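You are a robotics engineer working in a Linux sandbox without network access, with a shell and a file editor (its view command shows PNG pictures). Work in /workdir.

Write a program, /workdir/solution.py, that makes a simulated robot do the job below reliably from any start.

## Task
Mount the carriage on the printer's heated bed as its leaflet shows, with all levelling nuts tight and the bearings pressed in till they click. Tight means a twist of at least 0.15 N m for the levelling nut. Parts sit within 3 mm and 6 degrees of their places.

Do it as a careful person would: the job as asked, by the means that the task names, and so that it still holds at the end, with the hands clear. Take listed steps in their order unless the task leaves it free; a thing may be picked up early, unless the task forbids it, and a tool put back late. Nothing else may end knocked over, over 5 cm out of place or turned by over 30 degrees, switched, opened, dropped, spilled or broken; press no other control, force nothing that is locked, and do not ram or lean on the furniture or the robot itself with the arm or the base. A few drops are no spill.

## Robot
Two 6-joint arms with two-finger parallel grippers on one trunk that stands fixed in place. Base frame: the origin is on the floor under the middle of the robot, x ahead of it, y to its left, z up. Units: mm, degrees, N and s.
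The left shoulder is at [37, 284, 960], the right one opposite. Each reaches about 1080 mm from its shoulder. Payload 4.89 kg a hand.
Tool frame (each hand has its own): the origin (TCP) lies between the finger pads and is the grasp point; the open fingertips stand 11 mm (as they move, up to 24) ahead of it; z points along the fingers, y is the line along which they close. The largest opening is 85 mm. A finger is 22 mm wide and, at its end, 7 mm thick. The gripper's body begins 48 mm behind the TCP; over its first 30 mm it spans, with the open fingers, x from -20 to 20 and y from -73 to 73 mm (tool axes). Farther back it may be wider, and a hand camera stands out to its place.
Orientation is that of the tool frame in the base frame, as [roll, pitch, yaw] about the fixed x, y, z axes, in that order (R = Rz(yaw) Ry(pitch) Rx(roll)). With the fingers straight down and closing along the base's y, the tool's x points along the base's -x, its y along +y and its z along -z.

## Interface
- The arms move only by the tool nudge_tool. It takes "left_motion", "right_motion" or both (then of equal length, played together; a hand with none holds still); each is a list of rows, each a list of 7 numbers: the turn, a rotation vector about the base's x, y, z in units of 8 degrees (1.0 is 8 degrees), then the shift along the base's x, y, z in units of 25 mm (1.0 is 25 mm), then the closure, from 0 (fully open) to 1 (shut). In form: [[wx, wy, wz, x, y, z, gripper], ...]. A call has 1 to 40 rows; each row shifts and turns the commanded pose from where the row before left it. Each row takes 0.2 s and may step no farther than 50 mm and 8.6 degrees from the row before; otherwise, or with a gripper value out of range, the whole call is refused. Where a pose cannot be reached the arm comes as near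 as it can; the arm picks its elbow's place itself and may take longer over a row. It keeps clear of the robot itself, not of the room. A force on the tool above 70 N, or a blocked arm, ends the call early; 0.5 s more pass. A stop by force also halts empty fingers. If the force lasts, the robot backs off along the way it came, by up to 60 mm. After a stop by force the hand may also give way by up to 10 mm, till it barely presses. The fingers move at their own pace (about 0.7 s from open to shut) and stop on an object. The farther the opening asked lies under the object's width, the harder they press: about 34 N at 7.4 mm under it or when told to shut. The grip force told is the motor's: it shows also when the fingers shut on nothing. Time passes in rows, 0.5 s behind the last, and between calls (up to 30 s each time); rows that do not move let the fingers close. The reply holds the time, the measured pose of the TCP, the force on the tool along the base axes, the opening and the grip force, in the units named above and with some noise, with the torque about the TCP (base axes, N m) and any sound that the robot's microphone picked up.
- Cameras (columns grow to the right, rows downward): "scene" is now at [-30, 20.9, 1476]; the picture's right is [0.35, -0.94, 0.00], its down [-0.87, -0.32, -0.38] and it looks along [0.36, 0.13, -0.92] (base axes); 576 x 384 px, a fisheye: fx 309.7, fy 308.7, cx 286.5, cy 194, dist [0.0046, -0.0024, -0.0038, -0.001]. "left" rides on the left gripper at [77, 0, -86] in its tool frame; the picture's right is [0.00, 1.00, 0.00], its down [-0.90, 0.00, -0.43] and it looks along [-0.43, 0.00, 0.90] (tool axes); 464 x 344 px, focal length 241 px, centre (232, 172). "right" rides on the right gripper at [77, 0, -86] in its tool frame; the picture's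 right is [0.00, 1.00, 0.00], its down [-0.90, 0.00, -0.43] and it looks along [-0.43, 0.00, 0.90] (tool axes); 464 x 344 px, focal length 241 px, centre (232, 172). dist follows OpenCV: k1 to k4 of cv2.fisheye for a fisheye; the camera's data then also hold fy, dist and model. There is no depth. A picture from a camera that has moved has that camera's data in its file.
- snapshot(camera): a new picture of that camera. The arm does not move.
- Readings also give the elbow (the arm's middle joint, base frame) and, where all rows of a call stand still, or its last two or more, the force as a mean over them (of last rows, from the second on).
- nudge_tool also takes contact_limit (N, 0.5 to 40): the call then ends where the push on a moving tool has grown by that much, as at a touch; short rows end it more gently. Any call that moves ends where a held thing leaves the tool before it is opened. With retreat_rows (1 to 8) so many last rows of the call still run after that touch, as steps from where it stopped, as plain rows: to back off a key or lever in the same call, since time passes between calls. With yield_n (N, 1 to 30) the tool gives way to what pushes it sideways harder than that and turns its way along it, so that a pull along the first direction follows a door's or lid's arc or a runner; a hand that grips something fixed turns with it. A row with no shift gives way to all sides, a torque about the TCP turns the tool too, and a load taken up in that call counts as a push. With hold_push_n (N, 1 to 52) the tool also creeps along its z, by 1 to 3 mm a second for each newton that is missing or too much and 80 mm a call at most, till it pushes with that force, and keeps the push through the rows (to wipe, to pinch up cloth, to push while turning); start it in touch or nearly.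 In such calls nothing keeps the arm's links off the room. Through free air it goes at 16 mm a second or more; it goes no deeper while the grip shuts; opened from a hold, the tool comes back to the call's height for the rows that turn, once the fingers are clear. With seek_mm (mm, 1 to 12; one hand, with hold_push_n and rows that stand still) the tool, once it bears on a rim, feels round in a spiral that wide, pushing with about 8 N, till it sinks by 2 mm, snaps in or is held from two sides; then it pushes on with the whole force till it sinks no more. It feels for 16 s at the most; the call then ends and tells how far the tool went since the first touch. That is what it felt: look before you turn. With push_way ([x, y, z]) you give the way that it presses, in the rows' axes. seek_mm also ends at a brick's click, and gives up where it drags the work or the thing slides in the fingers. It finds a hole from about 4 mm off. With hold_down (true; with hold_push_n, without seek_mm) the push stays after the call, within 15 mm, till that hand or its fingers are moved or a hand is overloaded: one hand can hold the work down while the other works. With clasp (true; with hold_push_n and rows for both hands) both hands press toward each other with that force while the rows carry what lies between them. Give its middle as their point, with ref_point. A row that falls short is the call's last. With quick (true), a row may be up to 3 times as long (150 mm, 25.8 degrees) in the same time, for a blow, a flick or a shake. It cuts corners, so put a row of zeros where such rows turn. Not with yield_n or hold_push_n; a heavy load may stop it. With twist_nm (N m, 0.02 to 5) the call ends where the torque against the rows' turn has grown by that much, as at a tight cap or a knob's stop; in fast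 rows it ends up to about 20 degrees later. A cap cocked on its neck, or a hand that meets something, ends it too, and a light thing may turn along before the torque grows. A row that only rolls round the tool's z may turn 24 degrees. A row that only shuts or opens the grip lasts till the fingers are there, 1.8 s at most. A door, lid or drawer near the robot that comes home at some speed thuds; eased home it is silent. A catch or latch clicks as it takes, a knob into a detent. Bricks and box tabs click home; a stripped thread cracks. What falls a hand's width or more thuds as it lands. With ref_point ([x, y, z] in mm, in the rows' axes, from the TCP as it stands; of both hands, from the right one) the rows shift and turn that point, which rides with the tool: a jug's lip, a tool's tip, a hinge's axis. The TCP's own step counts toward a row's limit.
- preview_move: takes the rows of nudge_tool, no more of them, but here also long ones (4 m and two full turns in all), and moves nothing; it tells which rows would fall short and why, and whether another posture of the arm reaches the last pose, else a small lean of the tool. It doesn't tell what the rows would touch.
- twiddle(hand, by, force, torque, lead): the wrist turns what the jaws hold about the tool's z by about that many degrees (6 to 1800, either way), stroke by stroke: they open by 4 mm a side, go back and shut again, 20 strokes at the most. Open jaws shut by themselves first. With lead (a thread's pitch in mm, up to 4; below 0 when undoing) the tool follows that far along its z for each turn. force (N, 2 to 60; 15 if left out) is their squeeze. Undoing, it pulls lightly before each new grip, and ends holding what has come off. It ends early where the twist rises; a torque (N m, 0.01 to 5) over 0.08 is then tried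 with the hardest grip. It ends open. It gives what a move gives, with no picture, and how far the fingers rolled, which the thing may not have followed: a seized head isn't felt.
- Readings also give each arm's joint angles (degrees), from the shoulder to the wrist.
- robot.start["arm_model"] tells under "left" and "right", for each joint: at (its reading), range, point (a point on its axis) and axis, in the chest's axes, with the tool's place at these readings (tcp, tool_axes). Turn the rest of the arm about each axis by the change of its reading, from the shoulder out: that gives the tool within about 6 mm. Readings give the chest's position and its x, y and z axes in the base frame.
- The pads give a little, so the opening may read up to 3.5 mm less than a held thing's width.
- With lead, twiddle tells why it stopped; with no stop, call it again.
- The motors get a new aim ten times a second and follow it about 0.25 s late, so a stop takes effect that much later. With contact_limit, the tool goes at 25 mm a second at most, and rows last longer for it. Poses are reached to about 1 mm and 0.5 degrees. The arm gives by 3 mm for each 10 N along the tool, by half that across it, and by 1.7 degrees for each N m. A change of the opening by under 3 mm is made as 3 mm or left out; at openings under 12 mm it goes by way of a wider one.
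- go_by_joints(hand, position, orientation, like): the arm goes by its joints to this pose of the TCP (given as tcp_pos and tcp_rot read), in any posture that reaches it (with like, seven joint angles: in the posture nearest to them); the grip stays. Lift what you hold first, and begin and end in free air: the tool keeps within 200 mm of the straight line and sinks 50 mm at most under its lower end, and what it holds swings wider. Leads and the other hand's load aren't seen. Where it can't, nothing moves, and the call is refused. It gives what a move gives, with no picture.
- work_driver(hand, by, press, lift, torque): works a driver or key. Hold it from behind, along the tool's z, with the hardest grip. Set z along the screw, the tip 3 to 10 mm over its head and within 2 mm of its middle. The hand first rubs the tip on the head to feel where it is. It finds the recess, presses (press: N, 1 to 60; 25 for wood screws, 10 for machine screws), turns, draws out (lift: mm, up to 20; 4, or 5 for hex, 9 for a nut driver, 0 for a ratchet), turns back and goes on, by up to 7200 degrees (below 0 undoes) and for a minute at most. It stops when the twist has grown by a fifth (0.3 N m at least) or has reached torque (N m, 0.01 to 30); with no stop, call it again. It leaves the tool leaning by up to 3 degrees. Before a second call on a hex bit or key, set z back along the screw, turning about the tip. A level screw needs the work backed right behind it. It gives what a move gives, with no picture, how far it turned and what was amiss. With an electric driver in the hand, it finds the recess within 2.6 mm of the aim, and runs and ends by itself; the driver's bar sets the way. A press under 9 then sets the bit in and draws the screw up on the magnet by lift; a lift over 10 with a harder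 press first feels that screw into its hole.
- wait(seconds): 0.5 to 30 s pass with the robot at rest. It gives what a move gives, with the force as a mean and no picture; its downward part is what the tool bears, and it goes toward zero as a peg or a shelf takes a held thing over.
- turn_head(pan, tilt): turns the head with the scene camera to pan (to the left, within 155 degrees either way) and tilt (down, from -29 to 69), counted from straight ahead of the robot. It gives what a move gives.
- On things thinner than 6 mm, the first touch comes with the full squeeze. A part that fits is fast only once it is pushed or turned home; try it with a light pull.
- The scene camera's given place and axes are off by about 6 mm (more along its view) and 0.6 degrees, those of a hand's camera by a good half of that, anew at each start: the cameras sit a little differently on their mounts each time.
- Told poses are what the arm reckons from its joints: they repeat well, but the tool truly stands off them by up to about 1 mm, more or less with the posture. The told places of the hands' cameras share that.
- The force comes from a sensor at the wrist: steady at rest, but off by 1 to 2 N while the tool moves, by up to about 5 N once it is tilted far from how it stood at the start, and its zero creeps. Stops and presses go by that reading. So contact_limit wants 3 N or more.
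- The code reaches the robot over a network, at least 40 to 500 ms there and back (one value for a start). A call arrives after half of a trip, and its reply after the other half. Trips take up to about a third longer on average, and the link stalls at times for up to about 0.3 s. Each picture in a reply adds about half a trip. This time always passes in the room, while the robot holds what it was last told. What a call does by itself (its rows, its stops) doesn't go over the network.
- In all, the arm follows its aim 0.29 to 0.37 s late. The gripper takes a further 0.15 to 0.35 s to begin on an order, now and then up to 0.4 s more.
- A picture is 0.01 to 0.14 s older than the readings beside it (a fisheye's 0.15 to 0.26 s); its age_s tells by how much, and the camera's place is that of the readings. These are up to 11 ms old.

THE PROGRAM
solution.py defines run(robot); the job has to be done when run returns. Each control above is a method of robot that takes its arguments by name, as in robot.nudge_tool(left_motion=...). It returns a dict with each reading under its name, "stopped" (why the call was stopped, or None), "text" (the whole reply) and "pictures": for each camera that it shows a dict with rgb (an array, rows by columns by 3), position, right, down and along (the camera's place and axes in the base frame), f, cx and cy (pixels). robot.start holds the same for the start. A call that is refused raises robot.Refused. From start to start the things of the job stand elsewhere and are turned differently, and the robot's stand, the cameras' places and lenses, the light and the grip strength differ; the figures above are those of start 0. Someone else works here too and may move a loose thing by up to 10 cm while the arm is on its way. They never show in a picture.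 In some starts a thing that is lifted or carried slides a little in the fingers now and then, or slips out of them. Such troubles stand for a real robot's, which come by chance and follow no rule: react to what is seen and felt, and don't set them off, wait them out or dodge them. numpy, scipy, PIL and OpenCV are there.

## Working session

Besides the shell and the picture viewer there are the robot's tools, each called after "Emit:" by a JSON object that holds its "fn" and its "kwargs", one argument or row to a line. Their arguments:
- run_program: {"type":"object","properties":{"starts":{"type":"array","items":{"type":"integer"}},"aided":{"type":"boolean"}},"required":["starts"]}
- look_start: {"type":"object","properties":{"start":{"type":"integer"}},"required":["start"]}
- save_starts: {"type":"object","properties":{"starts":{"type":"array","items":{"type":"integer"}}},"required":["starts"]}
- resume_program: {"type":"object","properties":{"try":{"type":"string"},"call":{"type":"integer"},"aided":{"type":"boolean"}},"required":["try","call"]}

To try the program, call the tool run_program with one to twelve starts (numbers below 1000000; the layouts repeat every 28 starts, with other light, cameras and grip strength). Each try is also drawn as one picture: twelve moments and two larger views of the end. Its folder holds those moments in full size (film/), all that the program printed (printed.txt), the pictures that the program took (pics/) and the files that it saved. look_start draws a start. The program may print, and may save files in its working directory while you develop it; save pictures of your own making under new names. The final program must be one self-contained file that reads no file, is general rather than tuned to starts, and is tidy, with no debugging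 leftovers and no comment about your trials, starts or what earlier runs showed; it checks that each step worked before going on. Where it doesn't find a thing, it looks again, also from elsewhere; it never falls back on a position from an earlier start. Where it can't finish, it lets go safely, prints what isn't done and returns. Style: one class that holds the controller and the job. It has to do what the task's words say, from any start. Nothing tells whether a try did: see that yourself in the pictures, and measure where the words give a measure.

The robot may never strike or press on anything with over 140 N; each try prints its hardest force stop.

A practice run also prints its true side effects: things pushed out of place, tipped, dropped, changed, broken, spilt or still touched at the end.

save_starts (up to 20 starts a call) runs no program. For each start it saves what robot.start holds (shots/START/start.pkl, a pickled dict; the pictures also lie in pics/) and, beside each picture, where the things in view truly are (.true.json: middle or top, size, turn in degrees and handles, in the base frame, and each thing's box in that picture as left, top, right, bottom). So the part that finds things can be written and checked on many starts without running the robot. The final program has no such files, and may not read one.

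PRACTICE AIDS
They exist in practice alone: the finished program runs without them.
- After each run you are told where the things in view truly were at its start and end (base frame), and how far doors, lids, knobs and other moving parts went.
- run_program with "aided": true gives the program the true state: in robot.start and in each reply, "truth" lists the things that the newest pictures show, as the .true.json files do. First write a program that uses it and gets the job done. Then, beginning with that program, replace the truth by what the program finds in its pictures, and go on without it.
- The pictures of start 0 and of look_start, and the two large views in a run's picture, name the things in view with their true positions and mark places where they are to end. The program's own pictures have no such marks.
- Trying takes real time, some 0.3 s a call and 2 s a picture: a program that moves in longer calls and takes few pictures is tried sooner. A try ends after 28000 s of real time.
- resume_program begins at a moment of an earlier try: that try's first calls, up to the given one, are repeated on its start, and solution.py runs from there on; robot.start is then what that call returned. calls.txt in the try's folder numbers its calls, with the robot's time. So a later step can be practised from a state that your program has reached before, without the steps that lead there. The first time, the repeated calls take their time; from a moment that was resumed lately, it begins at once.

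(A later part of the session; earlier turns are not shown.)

```bash
cd /workdir && cat src/a_head.py src/b_motion.py
```

```text
"""Mounts the carriage on a printer's heated bed: spacers, carriage, levelling nuts, bearings."""
from itertools import product
from types import SimpleNamespace

import cv2
import numpy as np
from scipy.spatial.transform import Rotation

# Lengths are in mm, angles in degrees, poses are 4 x 4 matrices in the base frame.
HANDS = ("left", "right")
SIDE = {"left": 1, "right": -1}
OTHER = {"left": "right", "right": "left"}
UP = np.array([0.0, 0.0, 1.0])
DOWN = np.diag([-1.0, 1.0, -1.0, 1.0])
FULL_OPENING = 85.0
STRETCH = 808.0
SPIN = 166.0
BENCH_HEIGHT = 740.0
TRAVEL_HEIGHT = 100.0
WORK_RADIUS = 320.0  # farther from the bed, a wall may pass for the bench
TOO_COSTLY = 1000.0
BLOOM = 0.6  # pixels by which a thin bright line spreads to each side

# The bed's origin is the middle of its top face, the carriage's the middle of its plate's top face.
CORNERS = np.array([(1, 1, 0), (-1, 1, 0), (-1, -1, 0), (1, -1, 0)], float)
BED_HALF = np.array([100.0, 90.0, 0.0])
BED_THICKNESS = 5.0
BED_RIM = 1.2
RACK_HEIGHT = 4.5
SCREWS = CORNERS * (80, 66, 0)
CLIPS = CORNERS * (27, 32, 0)
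PLATE_HALF = np.array([91.0, 76.0, 0.0])
PLATE_THICKNESS = 4.0
PLATE_ON_BED = 22.0
TIGHT = 0.18
TIGHT_AIM = 0.23

# The parts in the leaflet's order. A small part's origin is the middle of the cylinder that it shows. Its pose
# is level; its axis is tilted from the pose's z about the pose's x.
#   rests: the origin's height for each tilt in which it can lie, the smallest being the one that it is fitted in;
#   marks: the radius and height of the dark circle at each end; channel: the colour in which it stands out;
#   places: where it belongs on the bed; width: what the fingers hold; tips: the fingertips' height from the origin;
#   entry: how far above its place it may first meet something; slack: how far above its place it may stop when
#   it goes on rightly; boxes: what it hides in a picture.
KINDS = {
    "spacer": SimpleNamespace(
        radius=8.0, length=18.0, rests={0: 9.0, 90: 7.5}, marks=((2.6, 9), (2.6, -9)), channel="red",
        places=SCREWS + 9 * UP, width=16.0, tips=-5.0, entry=34.0, slack=2.0, boxes=[((-9, -9, -9), (9, 9, 10))]),
    "carriage": SimpleNamespace(
        rests={0: 16.0}, places=[PLATE_ON_BED * UP], width=14.0, tips=3.0, entry=17.0, slack=2.5,
        boxes=[((67, -78, -5), (93, 78, 1)), ((-93, -78, -5), (-67, 78, 1)), ((-69, 18, -5), (69, 46, 1)),
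               ((-69, -46, -5), (69, -18, 1)), ((-44, -44, 0), (44, 44, 18))]),
    "nut": SimpleNamespace(
        radius=16.6, length=10.0, rests={0: 9.0, 90: 16.6, 180: 5.0}, marks=((2.6, 5), (7.0, -9)), channel="blue",
        places=SCREWS + (PLATE_ON_BED + 9) * UP, width=34.0, tips=-4.5, entry=12.0, slack=7.5,
        boxes=[((-18, -18, -9), (18, 18, 10))]),
    "bearing": SimpleNamespace(
        radius=7.5, length=24.0, rests={90: 7.5, 180: 12.0}, marks=((5.8, 12), (5.8, -12)), channel="steel",
        places=CLIPS + (PLATE_ON_BED + 7.2) * UP, width=24.0, tips=-2.5, entry=12.0, slack=1.8,
        boxes=[((-8, -13, -8), (8, 13, 8))]),
}
RIGHT_TILT = {kind: min(shape.rests) for kind, shape in KINDS.items()}

# The map of the bench: a grid in the base frame.
CELL = 2.0
GRID = np.stack(np.meshgrid(np.arange(150, 1300, CELL), np.arange(-700, 700, CELL), indexing="ij"), -1)
PATCH = np.stack(np.mgrid[-32:33:CELL, -32:33:CELL], -1)
RADII = np.linalg.norm(PATCH, axis=2)


def pose(position=(0, 0, 0), yaw=0.0, lean=(0, 0)):
    """A pose turned by yaw about the vertical and then leant by a level rotation vector."""
    matrix = np.eye(4)
    turn = Rotation.from_rotvec([*lean, 0], degrees=True) * Rotation.from_euler("z", yaw, degrees=True)
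    matrix[:3, :3] = turn.as_matrix()
    matrix[:3, 3] = position
    return matrix


def split(matrix):
    """The position, yaw and lean from which pose() makes this matrix."""
    axis = np.cross(UP, matrix[:3, 2])
    lean = axis / max(np.linalg.norm(axis), 1e-9) * np.degrees(np.arccos(np.clip(matrix[2, 2], -1, 1)))
    level = pose(lean=-lean[:2]) @ matrix
    return matrix[:3, 3].copy(), np.degrees(np.arctan2(level[1, 0], level[0, 0])), lean[:2]


def carry(matrix, points):
    return np.asarray(points, float) @ matrix[:3, :3].T + matrix[:3, 3]


def shifted(matrix, shift):
    """A copy of a pose, moved along the base's axes."""
    matrix = matrix.copy()
    matrix[..., :3, 3] += shift
    return matrix


def wrap(angle, period=360.0):
    return (angle + period / 2) % period - period / 2


def gap(a, b):
    """The level distance between points."""
    return np.linalg.norm(np.asarray(a)[..., :2] - np.asarray(b)[..., :2], axis=-1)


def depth_in(region, step=CELL):
    """How far each cell lies inside a region."""
    return np.minimum(cv2.distanceTransform(region.astype(np.uint8), cv2.DIST_L2, 5), 1e4) * step


def box(low, high):
    return np.array(list(product(*zip(low, high))), float)


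def polygon_edge(corners, step=5.0):
    """Samples of a level polygon's edge as pairs of points, with the brighter side on their left."""
    samples = []
    for a, b in zip(corners, np.roll(corners, -1, 0)):
        length = np.linalg.norm(b - a)
        way = (b - a) / length
        samples += [(a + t * way, a + (t + 0.1) * way) for t in np.linspace(3, length - 3, int(length / step))]
    return np.array(samples, float)


def circle_edge(centre, radius, count=16):
    angles = np.linspace(0, 2 * np.pi, count, endpoint=False)[:, None] + [0, 0.01]
    return centre + radius * np.stack([np.cos(angles), np.sin(angles), 0 * angles], -1)


def cylinder_edge(centre, axis, radius, length, eye, arc=12, side=6):
    """Samples of a cylinder's silhouette, with the cylinder on their left; the axis points to the eye's side."""
    along = (eye - centre) @ axis
    near = eye - centre - along * axis
    distance = max(np.linalg.norm(near), 1e-6)
    near /= distance
    limb = np.arccos(min(radius / distance, 1.0))
    ticks = (np.arange(arc) + 0.5)[:, None] / arc + [0, 0.002]
    steps = (np.arange(side) + 0.5)[:, None] / side + [0, 0.002]
    pieces = [(limb * (2 * ticks - 1), 0 * ticks - 0.5), (0 * steps + limb, steps - 0.5),
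              (limb + ticks * (2 * np.pi * (along > length / 2) - 2 * limb), 0 * ticks + 0.5),
              (0 * steps - limb, 0.5 - steps)]
    angle, height = (np.concatenate(column)[..., None] for column in zip(*pieces))
    return centre + radius * (np.cos(angle) * near + np.sin(angle) * np.cross(axis, near)) + length * height * axis


def facing(samples, eye):
    """Which samples of a level outline have a wall under them that faces the eye."""
    return np.cross(samples[:, 1] - samples[:, 0], eye - samples[:, 0])[:, 2] < 0


def flat(points):
    return np.array([(x, y, 0) for x, y in points], float)


BED_EDGE = polygon_edge((CORNERS * BED_HALF)[::-1])
HALF_PLATE = [(69, -44), (69, -76), (91, -76), (91, 76), (69, 76), (69, 44)]
PLATE_EDGE = np.concatenate(
    [polygon_edge(np.concatenate([flat(HALF_PLATE), -flat(HALF_PLATE)]))]
    + [polygon_edge(sign * flat([(15, -20), (15, 20), (69, 20), (69, -20)])) for sign in (1, -1)])
PLATE_HOLES = np.concatenate([circle_edge(screw, 3.4, 12)[:, ::-1] for screw in SCREWS])
CLIP_WALLS = [((14.05, 0, 2.9), (1.4, 10.7, 0)), ((0, 9.5, 11), (10, 1.25, 0))]
CLIP_EDGE = np.concatenate([polygon_edge(clip + np.multiply(top, (sign, sign, 1)) + CORNERS * half, 4)
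                            for clip, sign, (top, half) in product(CLIPS, (1, -1), CLIP_WALLS)])


def on_plate(x, y):
    """Whether there is metal at these distances from the carriage's middle."""
    return (x < 91) & (y < 76) & ((x > 69) | ((y < 44) & ((y > 20) | (x < 15))))


def fingertip(opening):
    """How far the fingertips stand ahead of the TCP."""
    return np.sqrt(57.15 ** 2 - (opening / 2 - 5.4) ** 2) - 32.5


def hand_outline(opening):
    """Points on the outside of the fingers, the gripper, its camera and the wrist, in the tool frame."""
    half, tip = opening / 2, fingertip(opening)
    quarter = [(11, half, tip), (11, half + 7, tip), (0, half + 3, tip), (12, half + 16, tip - 25),
               (15, half + 32, -32), (20, 70, -65), (20, 12, -50), (38, 15, -90), (45, 45, -120), (55, 55, -240),
               (70, 70, -290)]
    return np.concatenate([(np.array(quarter)[:, None] * (CORNERS + UP)).reshape(-1, 3),
                           box((57, -20, -110), (97, 20, -70))])


def plain_grips(kind, tilt):
    """Grips from above, upright or leaning; the upright ones may serve to fit the part."""
    shape, fallen = KINDS[kind], tilt != RIGHT_TILT[kind]
    yaws = {("carriage", 0): (0, 180), ("nut", 90): (90, 270),
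            ("bearing", 90): (0, 180, 75, 90, 105, 255, 270, 285)}.get((kind, tilt), range(0, 360, 15))
    for yaw, lean in product(yaws, range(-35, 36, 5)):
        askew = tilt == 90 and yaw % 180 > 0
        width = 2 * shape.radius if askew or fallen else shape.width
        direct = kind == "carriage" or not (lean or askew or fallen)
        tips = shape.tips if direct else max(-5.0, 2.5 - shape.rests[tilt])
        # A leaning hand takes the thing near the lower corner of its pads.
        aside = 11 * lean / 50
        slope = np.radians(abs(lean))
        depth = fingertip(width) + (tips + (11 - abs(aside)) * np.sin(slope)) / np.cos(slope)
        tool = pose(yaw=yaw) @ pose(lean=(0, lean)) @ DOWN @ pose((aside, 0, -depth))
        yield tool, np.linalg.inv(tool), tilt, width, abs(lean) / 2 + askew * (4 + abs(wrap(yaw, 90)) / 2), direct


def turning_grips(kind, tilt):
    """Grips across a fallen part that turn it by a quarter: the hand takes it leaning one way and sets it down
    leaning the other way, each time with a corner of its fingertips just over the bench."""
    if tilt == RIGHT_TILT[kind]:
        return
    rests, width = KINDS[kind].rests, 2 * KINDS[kind].radius
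    yaws = range(0, 360, 15 if tilt == 180 else 180 if kind == "spacer" else 360)
    for yaw, (side, lean) in product(yaws, ((90, 35), (-90, 55))):
        slope = np.radians(lean)
        tips = (0, rests[tilt - 90] - 11 * np.cos(slope), 1.5 - rests[tilt] + 11 * np.sin(slope))
        tool = pose(tips, side, (lean, 0)) @ DOWN @ pose((0, 0, -fingertip(width)))
        yield pose(yaw=yaw) @ tool, np.linalg.inv(tool) @ pose(lean=(90, 0)), tilt - 90, width, 0.0, True


def grips(kind, tilt, direct):
    """The ways to hold a part, or only those that serve directly to fit it or to turn it up: the tool's pose in the
    part's frame; the part's pose in the tool's frame and its tilt, as it is set down; the width held; a cost."""
    found = [grip for grip in (*plain_grips(kind, tilt), *turning_grips(kind, tilt)) if grip[-1] or not direct]
    return SimpleNamespace(**dict(zip(("tool", "grip", "tilt", "width", "cost"), map(np.array, zip(*found)))))


GRIPS = {(kind, tilt, direct): grips(kind, tilt, direct)
         for kind, shape in KINDS.items() for tilt, direct in product(shape.rests, (False, True))}


    """Drives the two arms, finds the things with the hand cameras and follows the leaflet."""

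    def __init__(self, robot):
        self.robot = robot
        self.reading = robot.start
        self.opening = {hand: FULL_OPENING for hand in HANDS}
        self.told_mount = {hand: np.linalg.inv(self.tool(hand)) @ self.told_camera(robot.start["pictures"][hand])
                           for hand in HANDS}
        self.mount = dict(self.told_mount)
        self.rim = dict.fromkeys(HANDS, BED_RIM)
        self.floor_hue = {}
        self.calibrated = False
        self.table = BENCH_HEIGHT
        self.bed = self.bench = self.bench_colour = self.held = self.unconfirmed = None
        self.clutter = np.zeros(GRID.shape[:2])
        self.parts = []
        self.misses = []
        self.bumps = []
        self.empty = {kind: list(range(len(shape.places))) for kind, shape in KINDS.items()}
        self.unchecked_nuts = []

    # ------------------------------------------------------------------ the arms' readings and reach

    def tool(self, hand):
        matrix = pose(self.reading[f"{hand}_tcp_pos"])
        matrix[:3, :3] = Rotation.from_euler("xyz", self.reading[f"{hand}_tcp_rot"], degrees=True).as_matrix()
        return matrix

    def height(self, hand):
        return self.reading[f"{hand}_tcp_pos"][2]

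    def width(self, hand):
        return self.reading[f"{hand}_grip_width"]

    def twist(self, hand):
        return self.reading[f"{hand}_wrist_torque"][2]

    @staticmethod
    def posture(hand, tools):
        """For these poses: how far the arm stretches, how far its last joint is spun, how high its wrist is."""
        x, y, z, position = np.moveaxis(tools[..., :3, :], -1, 0)
        wrist = position - 242 * z - (60, 420 * SIDE[hand], 960)
        radius = np.maximum(np.linalg.norm(wrist[..., :2], axis=-1), 135)
        heading = np.arctan2(wrist[..., 1], wrist[..., 0]) + SIDE[hand] * np.arcsin(134 / radius)
        across = np.stack([-np.sin(heading), np.cos(heading), 0 * heading], -1)
        link = np.cross(z, across)
        link /= np.linalg.norm(link, axis=-1, keepdims=True)
        stretch = np.linalg.norm(np.cross(wrist - 100 * link, across), axis=-1)
        spin = np.degrees(np.arctan2(-(y * link).sum(-1), -(x * link).sum(-1)))
        return stretch, spin, 960 + wrist[..., 2] - 100 * np.maximum(link[..., 2], 0)

    def home(self, hand):
        return pose((380, 400 * SIDE[hand], self.table + 300)) @ DOWN

    def strain(self, hand, tools):
        """What these poses cost the arm, which has to pass the other hand's parking place, too."""
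        stretch, spin, wrist = self.posture(hand, tools)
        beyond = (stretch > STRETCH) | (abs(spin) > SPIN) | (wrist < self.table + 115)
        apart = gap(tools[..., :3, 3] - 290 * tools[..., :3, 2], self.home(OTHER[hand])[:3, 3])
        return (TOO_COSTLY * beyond + np.maximum(stretch - STRETCH + 12, 0) / 3 + abs(spin) / 40
                + np.maximum(250 - apart, 0))

    def within_reach(self, hand, tool):
        """The pose, drawn toward the arm's foot as far as need be."""
        inward = np.array([60, 420 * SIDE[hand], tool[2, 3]]) - tool[:3, 3]
        while self.posture(hand, tool)[0] > STRETCH:
            tool = shifted(tool, inward / 400)
        return tool

    def upright(self, hand, position, spin=0.0):
        """A pose with the fingers straight down, at or near the position."""
        tool = self.within_reach(hand, pose(position) @ DOWN)
        return pose(tool[:3, 3], spin - self.posture(hand, tool)[1]) @ DOWN

    # ------------------------------------------------------------------ moving

    def row(self, hand, turn=(0, 0, 0), shift=(0, 0, 0)):
        numbers = [*np.divide(turn, 8), *np.divide(shift, 25), 1 - self.opening[hand] / FULL_OPENING]
        return np.round(numbers, 5).tolist()

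    def play(self, rows, **options):
        """Plays the hands' rows; tells whether a touch or twist that the options ask for ended them."""
        for first in range(0, min(map(len, rows.values())), 40):
            motions = {f"{hand}_motion": motion[first:first + 40] for hand, motion in rows.items()}
            self.reading = self.robot.nudge_tool(**motions, **options)
            stopped = self.reading["stopped"]
            if stopped and (not options or "left the tool" in stopped):
                raise RuntimeError(stopped)
            if stopped:
                return True
        return False

    def path(self, hand, start, goal, pace=42.0, least=1):
        """Poses, a row apart, from one pose to another, turning the way round that the wrist allows."""
        first, last = (np.hstack(split(tool @ DOWN)) for tool in (start, goal))
        spin = self.posture(hand, goal)[1] - self.posture(hand, start)[1]
        last[3] = first[3] + spin + wrap(last[3] - first[3] - spin)
        change = last - first
        turn = abs(change[3]) + np.linalg.norm(change[4:])
        count = int(np.ceil(max(least, np.linalg.norm(change[:3]) / pace, turn / 8)))
        return np.array([pose(step[:3], step[3], step[4:]) @ DOWN for step in np.linspace(first, last, count + 1)])

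    def rows(self, hand, poses):
        return [self.row(hand, Rotation.from_matrix(b[:3, :3] @ a[:3, :3].T).as_rotvec(degrees=True), (b - a)[:3, 3])
                for a, b in zip(poses, poses[1:])]

    def move(self, hand, goal, pace):
        self.play({hand: self.rows(hand, self.path(hand, self.tool(hand), goal, pace))})

    def move_together(self, goals, pace=42.0):
        count = max(len(self.path(hand, self.tool(hand), goal, pace)) - 1 for hand, goal in goals.items())
        self.play({hand: self.rows(hand, self.path(hand, self.tool(hand), goal, np.inf, count))
                   for hand, goal in goals.items()})

    def raised(self, hand, tool, height=TRAVEL_HEIGHT):
        return self.within_reach(hand, shifted(tool, UP * max(self.table + height - tool[2, 3], 0)))

    def rise(self, hand):
        if self.height(hand) < self.table + TRAVEL_HEIGHT - 10:
            self.move(hand, self.raised(hand, self.tool(hand)), pace=20)

    def cross(self, hand, goal):
        """Goes to a pose at the travelling height or above, by the lowest way that passes all tall things, and
        feels its way where it comes near them."""
        self.rise(hand)
        start, ways = self.tool(hand), []
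        for height in (0, 140, 180, 230):
            stops = [start, self.raised(hand, start, height), self.raised(hand, goal, height), goal]
            legs = [self.path(hand, a, b)[1:] for a, b in zip(stops, stops[1:]) if not np.allclose(a, b)]
            poses = np.concatenate([[start], *legs])
            costs = self.clash(poses, self.opening[hand], self.clutter)
            ways.append((costs.max() + height / 100, poses, np.flatnonzero(costs[1:] > 12)))
        _, poses, risky = min(ways, key=lambda way: way[0])
        rows = self.rows(hand, poses)
        first, last = (risky[0], risky[-1] + 2) if len(risky) else (0, 0)
        self.play({hand: rows[:first]})
        if self.play({hand: rows[first:last]}, contact_limit=12):
            self.move(hand, self.raised(hand, shifted(self.tool(hand), 60 * UP)), pace=20)
            raise RuntimeError(f"the {hand} hand met something on its way")
        self.play({hand: rows[last:]})
        if np.linalg.norm(self.tool(hand)[:3, 3] - goal[:3, 3]) > 8:
            self.play({hand: self.rows(hand, poses[::-1])})
            raise RuntimeError(f"the {hand} hand fell short of its goal")

    def park(self, hand):
        if gap(self.tool(hand)[:3, 3], self.home(hand)[:3, 3]) > 20:
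            self.cross(hand, self.home(hand))

    def travel(self, hand, goal):
        """Goes to over the goal, with the other hand out of the way."""
        self.park(OTHER[hand])
        self.cross(hand, self.raised(hand, goal))

    def settle(self, hand, goal, tolerance, arm=20.0):
        """Corrects the pose till points this far from the tool's axis are that near their level places."""
        points = CORNERS * arm / np.sqrt(2)
        aim = goal
        for attempt in range(10):
            over = self.path(hand, self.tool(hand), shifted(aim, 5 * UP), pace=20)
            self.play({hand: self.rows(hand, [*over, shifted(aim, 2.5 * UP), aim])})
            if gap(carry(self.tool(hand), points), carry(goal, points)).max() < tolerance * (1 + attempt / 12):
                return
            aim = shifted(goal, (self.tool(hand) - goal)[:3, 3] * (0.5, 0.5, 0))

    def feel(self, hand, height, way=UP, pace=2.0, force=4.0):
        """Comes down against `way` till a touch, to that height at the most; tells whether it touched."""
        shift = way * (height - self.height(hand)) / way[2]
        count = int(np.linalg.norm(shift) / pace) + 1
        return self.play({hand: [self.row(hand, shift=shift / count)] * count}, contact_limit=force)

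    def set_fingers(self, opening, *hands):
        self.opening.update(dict.fromkeys(hands, opening))
        self.play({hand: [self.row(hand)] * 2 for hand in hands})
```

```bash
cd /workdir && cat src/c_vision.py
```

```text
    # ------------------------------------------------------------------ pictures

    def look(self, hand):
        self.reading = self.robot.wait(seconds=0.5)
        picture = self.robot.snapshot(camera=hand)["pictures"][hand]
        return self.make_view(hand, picture, self.tool(hand), self.width(hand))

    def make_view(self, hand, picture, tool, opening):
        """A picture with its colour channels, the tool's pose and a mask of what the fingers hide."""
        rgb = cv2.GaussianBlur(picture["rgb"].astype(np.float32), (0, 0), 0.6)
        red, green, blue = cv2.split(rgb)
        view = SimpleNamespace(
            hand=hand, tool=tool, f=picture["f"], centre=np.array([picture["cx"], picture["cy"]]) - 0.5, rgb=rgb,
            grey=rgb.mean(2), red=red - green, blue=blue - red, steel=80 * np.log(rgb.min(2) + 10),
            clear=np.ones(rgb.shape[:2], np.uint8))
        half, tip = opening / 2, fingertip(opening)
        for sign in (1, -1):
            for low, high in (((-13, half - 2, -25), (13, half + 10, tip + 2)),
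                              ((-15, half + 4, -60), (15, half + 20, tip - 24)),
                              ((-20, half - 6, -60), (18, half + 36, tip - 46))):
                self.hide(view, carry(view.tool, box(low, high) * (1, sign, 1)))
        self.hide(view, carry(view.tool, box((-22, -60, -70), (20, 60, -50))))
        return view

    @staticmethod
    def told_camera(picture):
        camera = pose(picture["position"])
        axes = np.array([picture["right"], picture["down"], picture["along"]], float).T
        camera[:3, :3] = Rotation.from_matrix(axes).as_matrix()
        return camera

    def camera(self, view):
        return view.tool @ self.mount[view.hand]

    def project(self, view, points):
        local = carry(np.linalg.inv(self.camera(view)), points)
        return view.centre + view.f * local[..., :2] / np.maximum(local[..., 2:], 1.0)

    def cast(self, view, pixel, height):
        """Where the ray through a pixel meets a level plane."""
        camera = self.camera(view)
        ray = camera[:3, :3] @ [*((pixel - view.centre) / view.f), 1.0]
        return camera[:3, 3] + ray * (height - camera[2, 3]) / min(ray[2], -0.05)

    def hide(self, view, points):
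        hull = cv2.convexHull(np.round(self.project(view, points)).astype(np.int32))
        cv2.fillConvexPoly(view.clear, hull, 0)

    def without(self, view, things):
        """A copy of a view with these things, pairs of a kind and a pose, masked."""
        view = SimpleNamespace(**{**vars(view), "clear": view.clear.copy()})
        for kind, thing in things:
            for low, high in KINDS[kind].boxes:
                self.hide(view, carry(thing, box(low, high)))
        return view

    @staticmethod
    def coloured(view, kind):
        """The pixels that have the colour of a spacer or of a nut."""
        red, green, blue = cv2.split(view.rgb)
        if kind == "spacer":
            return (red > 1.55 * green + 5) & (red > 1.8 * blue)
        return (blue > 1.55 * red + 5) & (blue > 1.2 * green)

    @staticmethod
    def hue(view):
        red, green, blue = cv2.split(cv2.GaussianBlur(view.rgb, (0, 0), 0.8))
        return (green - blue) / np.maximum(red - blue, 1)

    def learn_floor(self, views):
        """Notes each camera's hue of wide areas that have nearly the spacers' colour."""
        for hand in HANDS:
            hues = np.concatenate([self.hue(view)[depth_in(self.coloured(view, "spacer"), 1) > 20]
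                                   for view in views if view.hand == hand])
            self.floor_hue[hand] = np.median(hues) if len(hues) else np.inf

    def without_floor(self, view):
        """A copy of a view with the floor painted black, so that a spacer at the bench's edge stands out."""
        floor = self.coloured(view, "spacer") & (abs(self.hue(view) - self.floor_hue[view.hand]) < 0.05)
        keep = np.clip(depth_in(depth_in(floor, 1) < 2.5, 1) - 3.5, 0, 1)
        return SimpleNamespace(**{**vars(view), "rgb": view.rgb * (keep[..., None] > 0.9), "red": view.red * keep})

    @staticmethod
    def sample(image, pixels, outside=0.0):
        grid = pixels.astype(np.float32).reshape(len(pixels), -1, 2)
        values = cv2.remap(image, grid, None, cv2.INTER_LINEAR, borderValue=(outside,) * 3)
        return values.reshape(pixels.shape[:-1] + image.shape[2:])

    def from_above(self, views, feature, height):
        """A feature of the pictures laid onto the map, and where the map is seen at all."""
        points = np.dstack([GRID, np.full(GRID.shape[:2], height)])
        total, weights = 0.0, 0.0
        for view in views:
            pixels = self.project(view, points)
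            distance = np.linalg.norm(points - self.camera(view)[:3, 3], axis=2)
            weight = self.sample(view.clear, pixels) * (300 / distance) ** 4 * (distance < 900)
            total = total + weight * self.sample(feature(view).astype(np.float32), pixels)
            weights = weights + weight
        return (total / np.maximum(weights, 1e-9)).astype(np.float32), weights > 0

    # ------------------------------------------------------------------ fitting outlines to edges

    def trace(self, view, samples):
        """An outline's pixels, and its normals toward the brighter side."""
        pixels = self.project(view, samples)
        way = pixels[:, 1] - pixels[:, 0]
        return pixels[:, 0], way[:, ::-1] * (1, -1) / np.maximum(np.linalg.norm(way, axis=1, keepdims=True), 1e-9)

    def find_edges(self, view, samples, channel, reach, masked):
        """For each sample of an outline: its normal in the picture, the edge's place on it, its weight."""
        pixels, normal = self.trace(view, samples)
        offsets = np.arange(-reach - 1, reach + 1.1, 0.5)
        line = pixels[:, None] + offsets[:, None] * normal[:, None]
        clear = view.clear if masked else np.ones_like(view.clear)
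        seen = self.sample(clear, line[:, [0, len(offsets) // 2, -1]]).all(1)
        profile = self.sample(getattr(view, channel), line)
        slope = profile[:, 2:] - profile[:, :-2]
        best = 1 + np.argmax(slope[:, 1:-1] * (1 - 0.4 * (offsets[2:-2] / reach) ** 2), 1)
        before, peak, after = (slope[np.arange(len(best)), best + k] for k in (-1, 0, 1))
        shift = offsets[best + 1] + np.clip(0.25 * (after - before) / np.maximum(2 * peak - before - after, 1e-6), -0.5, 0.5)
        weight = seen * np.clip((peak - 3) / 6, 0, 1)
        return normal, (normal * pixels).sum(1) + shift, weight, seen

    def fit(self, views, outline, spread, channel="grey", reaches=(8, 4, 2, 2), masked=True):
        """Finds the numbers, near zero by `spread`, at which outline(numbers, view) lies on edges.

        Returns them with the share of the visible samples that lie on an edge and the count of those.
        """
        spread = np.array(spread, float)
        numbers = np.zeros(len(spread))
        for reach in reaches:
            found = [self.find_edges(view, outline(numbers, view), channel, reach, masked) for view in views]
            normal, place, weight, seen = (np.concatenate(column) for column in zip(*found))

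            def miss(values):
                pixels = [self.project(view, outline(values, view)[:, 0]) for view in views]
                return (normal * np.concatenate(pixels)).sum(1) - place

            residual = miss(numbers)
            slopes = np.stack([(miss(numbers + step) - residual) / 0.01 for step in 0.01 * np.eye(len(spread))], 1)
            change = np.zeros(len(spread))
            for scale in np.geomspace(reach, reach / 4, 6):
                trust = weight / (1 + ((residual + slopes @ change) / scale) ** 2) ** 2
                change = -np.linalg.solve((slopes.T * trust) @ slopes + np.diag(spread ** -2),
                                          (slopes.T * trust) @ residual + numbers / spread ** 2)
            numbers = numbers + change
        hits = ((abs(residual + slopes @ change) < 1.0) * weight).sum()
        return numbers, hits / max(seen.sum(), 1), hits

    def fit_pose(self, views, edge, guess, spread, **options):
        """Fits a thing's pose; `spread` is for x, y, z, yaw and the two leans, with 0 for what is known."""
        position, yaw, lean = split(guess)
        free = np.flatnonzero(spread)

        def moved(numbers):
            change = np.zeros(6)
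            change[free] = numbers
            return pose(position + change[:3], yaw + change[3], lean + change[4:])

        numbers, share, hits = self.fit(views, lambda numbers, view: edge(moved(numbers), view),
                                        np.array(spread)[free], **options)
        return moved(numbers), share, hits

    def bed_edge(self, bed, view):
        """The edge of the bed's dark face inside its bright rim, and the sides of its screws."""
        eye = carry(np.linalg.inv(bed), self.camera(view)[:3, 3])
        rim = self.rim[view.hand] + BLOOM * np.linalg.norm(BED_EDGE - eye, axis=2, keepdims=True) / view.f
        screws = [cylinder_edge(screw + 18 * UP, UP, 2.5, 28.0, eye, arc=0) for screw in SCREWS]
        return carry(bed, np.concatenate([BED_EDGE * (1 - rim / (BED_HALF + UP)), *screws]))

    def plate_edge(self, carriage, view):
        """The silhouette of the carriage's plate: the lower edge of each wall that faces the camera."""
        eye = carry(np.linalg.inv(carriage), self.camera(view)[:3, 3])
        silhouette = PLATE_EDGE - PLATE_THICKNESS * facing(PLATE_EDGE, eye)[:, None, None] * UP
        return carry(carriage, np.concatenate([silhouette, PLATE_HOLES]))

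    def carriage_edge(self, guess):
        """What a close view shows in any light: the clips' silhouettes and the plate's far edges."""
        def edge(carriage, view):
            eye = carry(np.linalg.inv(guess), self.camera(view)[:3, 3])
            clips = CLIP_EDGE - CLIP_EDGE * facing(CLIP_EDGE, eye)[:, None, None] * UP
            return carry(carriage, np.concatenate([PLATE_EDGE[~facing(PLATE_EDGE, eye)], clips[:, ::-1]]))

        return edge

    def part_edge(self, kind, tilt, guess, held=False):
        """A small part's silhouette, or what of it the fingers leave in sight, and the mark on its near end."""
        shape, turn = KINDS[kind], pose(lean=(tilt, 0))

        def edge(part, view):
            first, eye = (carry(np.linalg.inv(thing @ turn), self.camera(view)[:3, 3]) for thing in (guess, part))
            outline = cylinder_edge(np.zeros(3), UP * np.sign(first[2]), shape.radius, shape.length, eye)
            if abs(first[2]) - shape.length / 2 < 0.15 * np.linalg.norm(first):
                return carry(part @ turn, outline)
            radius, height = shape.marks[int(first[2] < 0)]
            mark = circle_edge(UP * height, radius, 24 if kind == "bearing" else 12)[:, ::1 if first[2] < 0 else -1]
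            # Of a bearing, only what faces upward stands out from the bench.
            if kind == "bearing" and tilt == 180:
                return carry(part @ turn, np.concatenate([circle_edge(UP * height, shape.radius, 24)[:, ::-1], mark]))
            pieces = np.r_[3:9, 21:27] if held else np.r_[0:18, 30:36] if kind == "bearing" else np.r_[0:36]
            return carry(part @ turn, np.concatenate([outline[pieces], mark]))

        return edge

    # ------------------------------------------------------------------ finding the bed and the carriage

    @staticmethod
    def match(layers, size):
        """The best places of a symmetric pattern on the map; layers are pairs of a map and a stencil."""
        local = np.stack(np.mgrid[-size:size + 1:2 * CELL, -size:size + 1:2 * CELL], -1)
        maps = [cv2.GaussianBlur(layer, (0, 0), 1.0)[::2, ::2] for layer, _ in layers]
        found = []
        for yaw in range(0, 180, 4):
            x, y = abs(local @ pose(yaw=yaw)[:2, :2]).transpose(2, 0, 1)
            score = sum(cv2.filter2D(layer, -1, stencil(x, y).astype(np.float32), borderType=cv2.BORDER_CONSTANT)
                        for layer, (_, stencil) in zip(maps, layers))
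            i, j = np.unravel_index(score.argmax(), score.shape)
            found.append((score[i, j], GRID[2 * i, 2 * j], yaw))
        best = []
        for _, place, yaw in sorted(found, key=lambda entry: -entry[0]):
            if all(gap(place, other) > 30 or abs(wrap(yaw - turn, 180)) > 20 for other, turn in best):
                best.append((place, yaw))
        return best[:4]

    @staticmethod
    def contrast(inside, outside):
        return inside / inside.sum() - (outside & ~inside) / (outside & ~inside).sum()

    @staticmethod
    def shade(view):
        """Brightness against the picture's usual one, with coloured things left out."""
        plain = view.rgb.max(2) < 1.5 * view.rgb.min(2) + 5
        usual = np.median(view.grey[plain & (view.clear > 0)])
        return np.clip(np.log((view.grey + 1) / usual), -0.6, 0.6) * plain

    def search_bed(self, views):
        height = self.table + BED_THICKNESS
        shade, _ = self.from_above(views, self.shade, height)
        dark = -np.minimum(shade, 0.1)
        places = self.match([(dark, lambda x, y: self.contrast((x < 100) & (y < 90), (x < 120) & (y < 110)))], 164)
        guesses = [pose([*place, height], yaw) for place, yaw in places] + [self.bed] * (self.bed is not None)
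        fits = [self.fit_pose([view], self.bed_edge, guess, (20, 20, 10, 5, 0, 0)) for guess, view in product(guesses, views)]
        fits = [found for found in fits if found[1] > 0.65 and found[2] > 70 and abs(found[0][2, 3] - height) < 20]
        return max(fits, key=lambda found: found[1] * found[2])[0] if fits else None

    def search_carriage(self, views, height):
        def green(view):
            return view.rgb[..., 1] > 1.25 * view.rgb[..., [0, 2]].max(2) + 4

        def plate(x, y):
            return self.contrast(on_plate(x, y), (x < 103) & (y < 88))

        def clips(x, y):
            return 2 * self.contrast((x > 12) & (x < 42) & (y > 20) & (y < 44) | (x < 14) & (y < 7), (x < 70) & (y < 70))

        layers = [(self.from_above(views, self.shade, height)[0], plate), (self.from_above(views, green, height + 4)[0], clips)]
        fits = [self.fit_pose([view], self.plate_edge, pose([*place, height], yaw), (20, 20, 5, 5, 2, 2))
                for place, yaw in self.match(layers, 140) for view in views]
        fits = [found for found in fits if found[1] > 0.55 and found[2] > 90]
        return max(fits, key=lambda found: found[1] * found[2])[0] if fits else None

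    def fit_camera(self, hand, views):
        """Corrects a camera's place on its hand from views of the bed at different turns of the wrist."""
        position, yaw, _ = split(self.bed)

        def outline(numbers, view):
            correction = pose(numbers[:3])
            correction[:3, :3] = Rotation.from_rotvec(numbers[3:6], degrees=True).as_matrix()
            self.mount[hand] = self.told_mount[hand] @ correction
            self.bed = pose(position + [*numbers[6:8], 0], yaw + numbers[8])
            self.rim[hand] = BED_RIM + numbers[9]
            return self.bed_edge(self.bed, view)

        numbers, share, _ = self.fit(views, outline, (4, 4, 4, 0.5, 0.5, 0.5, 20, 20, 5, 0.3), reaches=(12, 8, 4, 2, 2))
        outline(numbers, views[0])
        return share
```

```bash
cd /workdir && cat src/d_parts.py
```

```text
    # ------------------------------------------------------------------ the map of the bench

    @staticmethod
    def disc(radius):
        size = 2 * int(round(radius / CELL)) + 1
        return cv2.getStructuringElement(cv2.MORPH_ELLIPSE, (size, size))

    @staticmethod
    def cell(points):
        index = np.round((np.asarray(points)[..., :2] - GRID[0, 0]) / CELL).astype(int)
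        return tuple(np.moveaxis(np.clip(index, 0, np.array(GRID.shape[:2]) - 1), -1, 0))

    @staticmethod
    def footprint(thing, half, margin=0.0):
        return (abs((GRID - thing[:2, 3]) @ thing[:2, :2]) < np.add(half[:2], margin)).all(2)

    def bench_colours(self, views):
        """Each camera's colour of the bench, taken from all round the bed."""
        ring = carry(self.bed, polygon_edge(CORNERS * (BED_HALF + 22))[:, :1] - BED_THICKNESS * UP)
        colours = {hand: [] for hand in HANDS}
        for view in views:
            pixels = self.project(view, ring)
            colours[view.hand].append(self.sample(view.rgb, pixels)[self.sample(view.clear, pixels) > 0])
        return {hand: np.median(np.concatenate(seen), 0) for hand, seen in colours.items()}

    def bare(self, view):
        """The pixels that show bare bench: smooth, and of its colour."""
        ratio = np.log((cv2.GaussianBlur(view.rgb, (0, 0), 1.0) + 4) / (self.bench_colour[view.hand] + 4))
        light = ratio.mean(2)
        slope = np.hypot(*np.gradient(cv2.GaussianBlur(light, (0, 0), 1.0)))
        return (ratio.max(2) - ratio.min(2) < 0.14) & (light > -0.6) & (light < 0.45) & (slope < 0.035)

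    @staticmethod
    def tape(view):
        red, green, blue = cv2.split(view.rgb)
        return (green > 1.6 * blue + 5) & (red > green) & (red < 1.45 * green)

    def round_the_bed(self, region):
        """What of a region is of one piece with the bed's place."""
        ground = (self.footprint(self.bed, BED_HALF, 14) | region).astype(np.uint8)
        _, labels = cv2.connectedComponents(cv2.erode(ground, self.disc(6)))
        return cv2.dilate((labels == labels[self.cell(self.bed[:3, 3])]).astype(np.uint8), self.disc(6)) > 0

    def map_clutter(self, level):
        """Maps how high the things may stand that are not the job's: narrow ones count as flat."""
        low = np.zeros_like(self.bench)
        for part in self.parts:
            if part.kind == "carriage":
                low |= self.footprint(part.pose, PLATE_HALF, 20) & ~self.bench
            elif not part.doubt:
                self.bench |= gap(GRID, part.pose[:3, 3]) < KINDS[part.kind].width / 2 + 12
        before_bench = ~np.maximum.accumulate(level) & level.any(0)
        unknown = ~(self.bench | level | before_bench | low)
        depth = depth_in(unknown)
        tall = unknown & (depth_in(depth < 55) < 85)
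        self.clutter = np.maximum(np.minimum(20 + 2 * depth, 270) * tall, 8 * unknown + 14 * low)

    def levels(self):
        """The heights over the bench of the faces on which a loose part may lie."""
        levels = self.footprint(self.bed, BED_HALF) * BED_THICKNESS
        loose = [part.pose for part in self.parts if part.kind == "carriage"]
        for carriage in loose + [place for _, place in self.fitted("carriage")]:
            x, y = abs((GRID - carriage[:2, 3]) @ carriage[:2, :2]).transpose(2, 0, 1)
            levels[on_plate(x, y)] = carriage[2, 3] - self.table
        return levels

    def obstacles(self, but=None):
        """The heights over the bench of all that stands on it."""
        things, mounted = self.levels(), not self.empty["carriage"]
        discs = [(screw, 18 if mounted else 8, 42) for screw in carry(self.bed, SCREWS)]
        discs += [(self.bed[:3, 3], 56, 45)] * mounted
        for part in self.parts:
            if part is not but and part.kind == "carriage":
                things = np.maximum(things, self.footprint(part.pose, PLATE_HALF) * 30)
            elif part is not but:
                shape, middle = KINDS[part.kind], part.pose[:3, 3]
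                discs.append((middle, shape.width / 2 + 1, middle[2] - self.table + shape.rests[part.tilt]))
        for middle, radius, height in discs:
            things = np.maximum(things, (gap(GRID, middle) < radius) * height)
        return np.maximum(things, self.clutter).astype(np.float32)

    def clash(self, tools, opening, heights):
        """What it costs that the hand comes near or into things at these poses."""
        points = hand_outline(opening) @ np.swapaxes(tools[..., :3, :3], -1, -2) + tools[..., None, :3, 3]
        cost = 0.0
        for margin, weight in ((2, 1.0), (8, 0.2), (16, 0.05)):
            tops = cv2.dilate(heights.astype(np.float32), self.disc(margin))[self.cell(points)] + self.table
            cost = cost + weight * np.clip(tops - points[..., 2], 0, 25).sum(-1)
        return cost

    # ------------------------------------------------------------------ finding the small parts
    # A sighting is a part's pose, its tilt and a doubt, which is 0 where it is sure.

    def fit_part(self, views, kind, tilt, guess, rise=0.0, reaches=(3, 2, 1.5)):
        spread = (10, 10, rise, 20 * (tilt == 90), 0, 0)
        edge = self.part_edge(kind, tilt, guess)
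        return self.fit_pose(views, edge, guess, spread, channel=KINDS[kind].channel, reaches=reaches)

    def search_part(self, views, kind, tilt, guess, reach):
        """Slides a part over its level by up to `reach`; gives the pose that suits the views best, and how well."""
        shifts = np.mgrid[-reach:reach:0.7, -reach:reach:0.7, :1].reshape(3, -1).T
        found = []
        for turn in range(0, 360 if kind == "nut" else 180, 6) if tilt == 90 else [0]:
            part = guess @ pose(yaw=turn)
            edges, seen = [], []
            for view in views:
                pixels, normal = self.trace(view, self.part_edge(kind, tilt, part)(part, view))
                pixels = pixels + (self.project(view, part[:3, 3] + shifts) - self.project(view, part[:3, 3]))[:, None]
                inner, outer = (self.sample(getattr(view, KINDS[kind].channel), pixels + sign * normal) for sign in (1, -1))
                edges.append(np.tanh((inner - outer) / 15))
                seen.append(self.sample(view.clear, pixels))
            edges, seen = np.hstack(edges), np.hstack(seen)
            score = (edges * seen).sum(1) / np.maximum(seen.sum(1), 0.55 * seen.shape[1])
            found.append((shifted(part, shifts[score.argmax()]), score.max()))
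        return max(found, key=lambda entry: entry[1])

    def coloured_parts(self, views, kind, support):
        """Patches of a part's colour and size, the nearest sightings first; in doubt if their outline is another."""
        found, levels = [], self.levels()
        heights = np.unique(levels)[::-1]
        for view in map(self.without_floor, views):
            mask = self.coloured(view, kind) & (self.without(view, self.fitted(kind)).clear > 0)
            mask = cv2.morphologyEx(mask.astype(np.uint8), cv2.MORPH_CLOSE, np.ones((3, 3)))
            _, _, stats, centres = cv2.connectedComponentsWithStats(mask)
            for area, centre in zip(stats[1:, cv2.CC_STAT_AREA], centres[1:]):
                ray = np.array([self.cast(view, centre, self.table + height + KINDS[kind].rests[0]) for height in heights])
                guess = pose(ray[np.argmax(levels[self.cell(ray)] >= heights)])
                outline = self.project(view, self.part_edge(kind, 0, guess)(guess, view)[:, 0]).astype(np.float32)
                size = area / max(cv2.contourArea(cv2.convexHull(outline)), 1.0)
                distance = np.linalg.norm(guess[:3, 3] - self.camera(view)[:3, 3])
                if distance < 700 and 0.35 < size < 2.2:
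                    part, _, hits = self.fit_part([view], kind, 0, guess, reaches=(4, 3, 2))
                    sure = 0.45 < size < 1.6 and hits > 0.6 * len(outline)
                    doubt = 0.0 if sure else 120 - 100 * support[self.cell(guess[:3, 3])]
                    found.append((distance, (part if sure else guess, 0, doubt)))
        return [sighting for _, sighting in sorted(found, key=lambda entry: entry[0])]

    @staticmethod
    def mean(image, stencil):
        return cv2.filter2D(image.astype(np.float32), -1, stencil.astype(np.float32) / stencil.sum())

    def peaks(self, image, allowed):
        return map(tuple, np.argwhere(allowed & (image == cv2.dilate(image, self.disc(16)))))

    def shine(self, view):
        return np.clip(np.log((view.rgb + 4) / (self.bench_colour[view.hand] + 4)).min(2), -0.7, 0.5)

    def lying_bearings(self, views, openness):
        """Bars that are brighter than their four sides and than all round them."""
        height = self.table + KINDS["bearing"].rests[90]
        light, seen = self.from_above(views, self.shine, height)
        yaws = np.arange(0, 180, 12)
        bars = []
        for yaw in yaws:
            x, y = (PATCH @ pose(yaw=yaw)[:2, :2]).transpose(2, 0, 1)
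            sides = [(abs(x - 10.5 * sign) < 2.2) & (abs(y) < 10) for sign in (1, -1)]
            sides += [(abs(y - 15 * sign) < 2.2) & (abs(x) < 6) for sign in (1, -1)]
            beside = np.max([self.mean(light, side) for side in sides], 0)
            bars.append(self.mean(light, (abs(x) < 6.2) & (abs(y) < 11.2)) - beside)
        bar = np.max(bars, 0) * cv2.erode(seen.astype(np.uint8), self.disc(16))
        around = cv2.dilate(self.mean(light, RADII < 4), ((RADII > 19) & (RADII < 25)).astype(np.uint8))
        alone = self.mean(light, RADII < 6) - around
        rank = np.minimum(bar, 0.25) + 2 * np.minimum(alone, 0.1) + 0.3 * openness
        return [(pose([*GRID[cell], height], yaws[np.argmax([layer[cell] for layer in bars])]), 90,
                 max(0.0, 1000 * (0.54 - rank[cell])))
                for cell in self.peaks(bar, (bar > 0.05) & (alone > 0) & (rank > 0.35))]

    def standing_bearings(self, views, openness):
        """Bright rings round black middles."""
        height = self.table + KINDS["bearing"].rests[180]
        light, _ = self.from_above(views, self.shine, height + KINDS["bearing"].length / 2)
        arcs = [(abs(RADII - 6.8) < 1.3) & (PATCH @ way > 0.7 * RADII) for way in ((1, 0), (0, 1), (-1, 0), (0, -1))]
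        middle = self.mean(light, RADII < 3)
        ring = np.min([self.mean(light, arc) for arc in arcs], 0) - middle
        return [(pose([*GRID[cell], height]), 180, max(0.0, 300 * (0.35 - ring[cell])))
                for cell in self.peaks(ring, (ring > 0.17) & (middle < -0.45) & (openness > 0.4))]

    def add_part(self, kind, place, tilt, doubt=0.0):
        self.parts.append(SimpleNamespace(kind=kind, pose=place, tilt=tilt, doubt=doubt))

    def doubt(self, part):
        """How unlikely it is that a part is what it seems and can be taken."""
        return part.doubt + 80 * sum(gap(part.pose[:3, 3], miss) < 15 for miss in self.misses)

    def too_few(self, kind):
        return sum(part.kind == kind and not self.doubt(part) for part in self.parts) < len(self.empty[kind])

    def find_things(self, views):
        """Lists the parts that are still to be fitted, and maps the bench."""
        self.parts = []
        if self.empty["carriage"]:
            carriage = self.search_carriage(views, self.table + KINDS["carriage"].rests[0])
            if carriage is not None:
                self.add_part("carriage", carriage, 0)
        self.bench_colour = self.bench_colours(views)
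        bare, _ = self.from_above(views, self.bare, self.table)
        self.bench = self.round_the_bed(bare > 0.6)
        near = depth_in(~self.bench) < 70
        plates = [self.footprint(part.pose, PLATE_HALF) for part in self.parts]
        covered = np.any([self.footprint(self.bed, BED_HALF), *plates], 0)
        openness, support = (self.mean(layer, (RADII > 20) & (RADII < 31)) for layer in (bare, self.bench))
        sightings = {kind: self.coloured_parts(views, kind, support) for kind in ("spacer", "nut")}
        sightings["bearing"] = self.lying_bearings(views, openness) + self.standing_bearings(views, openness)
        for kind, found in sightings.items():
            allowed = near & ~covered if kind == "bearing" else near | covered
            for place, tilt, doubt in sorted(found, key=lambda sighting: sighting[2]):
                new = all(gap(place[:3, 3], part.pose[:3, 3]) > 15 for part in self.parts if part.kind != "carriage")
                if new and allowed[self.cell(place[:3, 3])] and (not doubt or self.too_few(kind)):
                    self.add_part(kind, place, tilt, doubt)
        tape = depth_in(self.from_above(views, self.tape, self.table)[0] < 0.5) < 9
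        self.map_clutter(self.round_the_bed((bare > 0.6) | tape))
```

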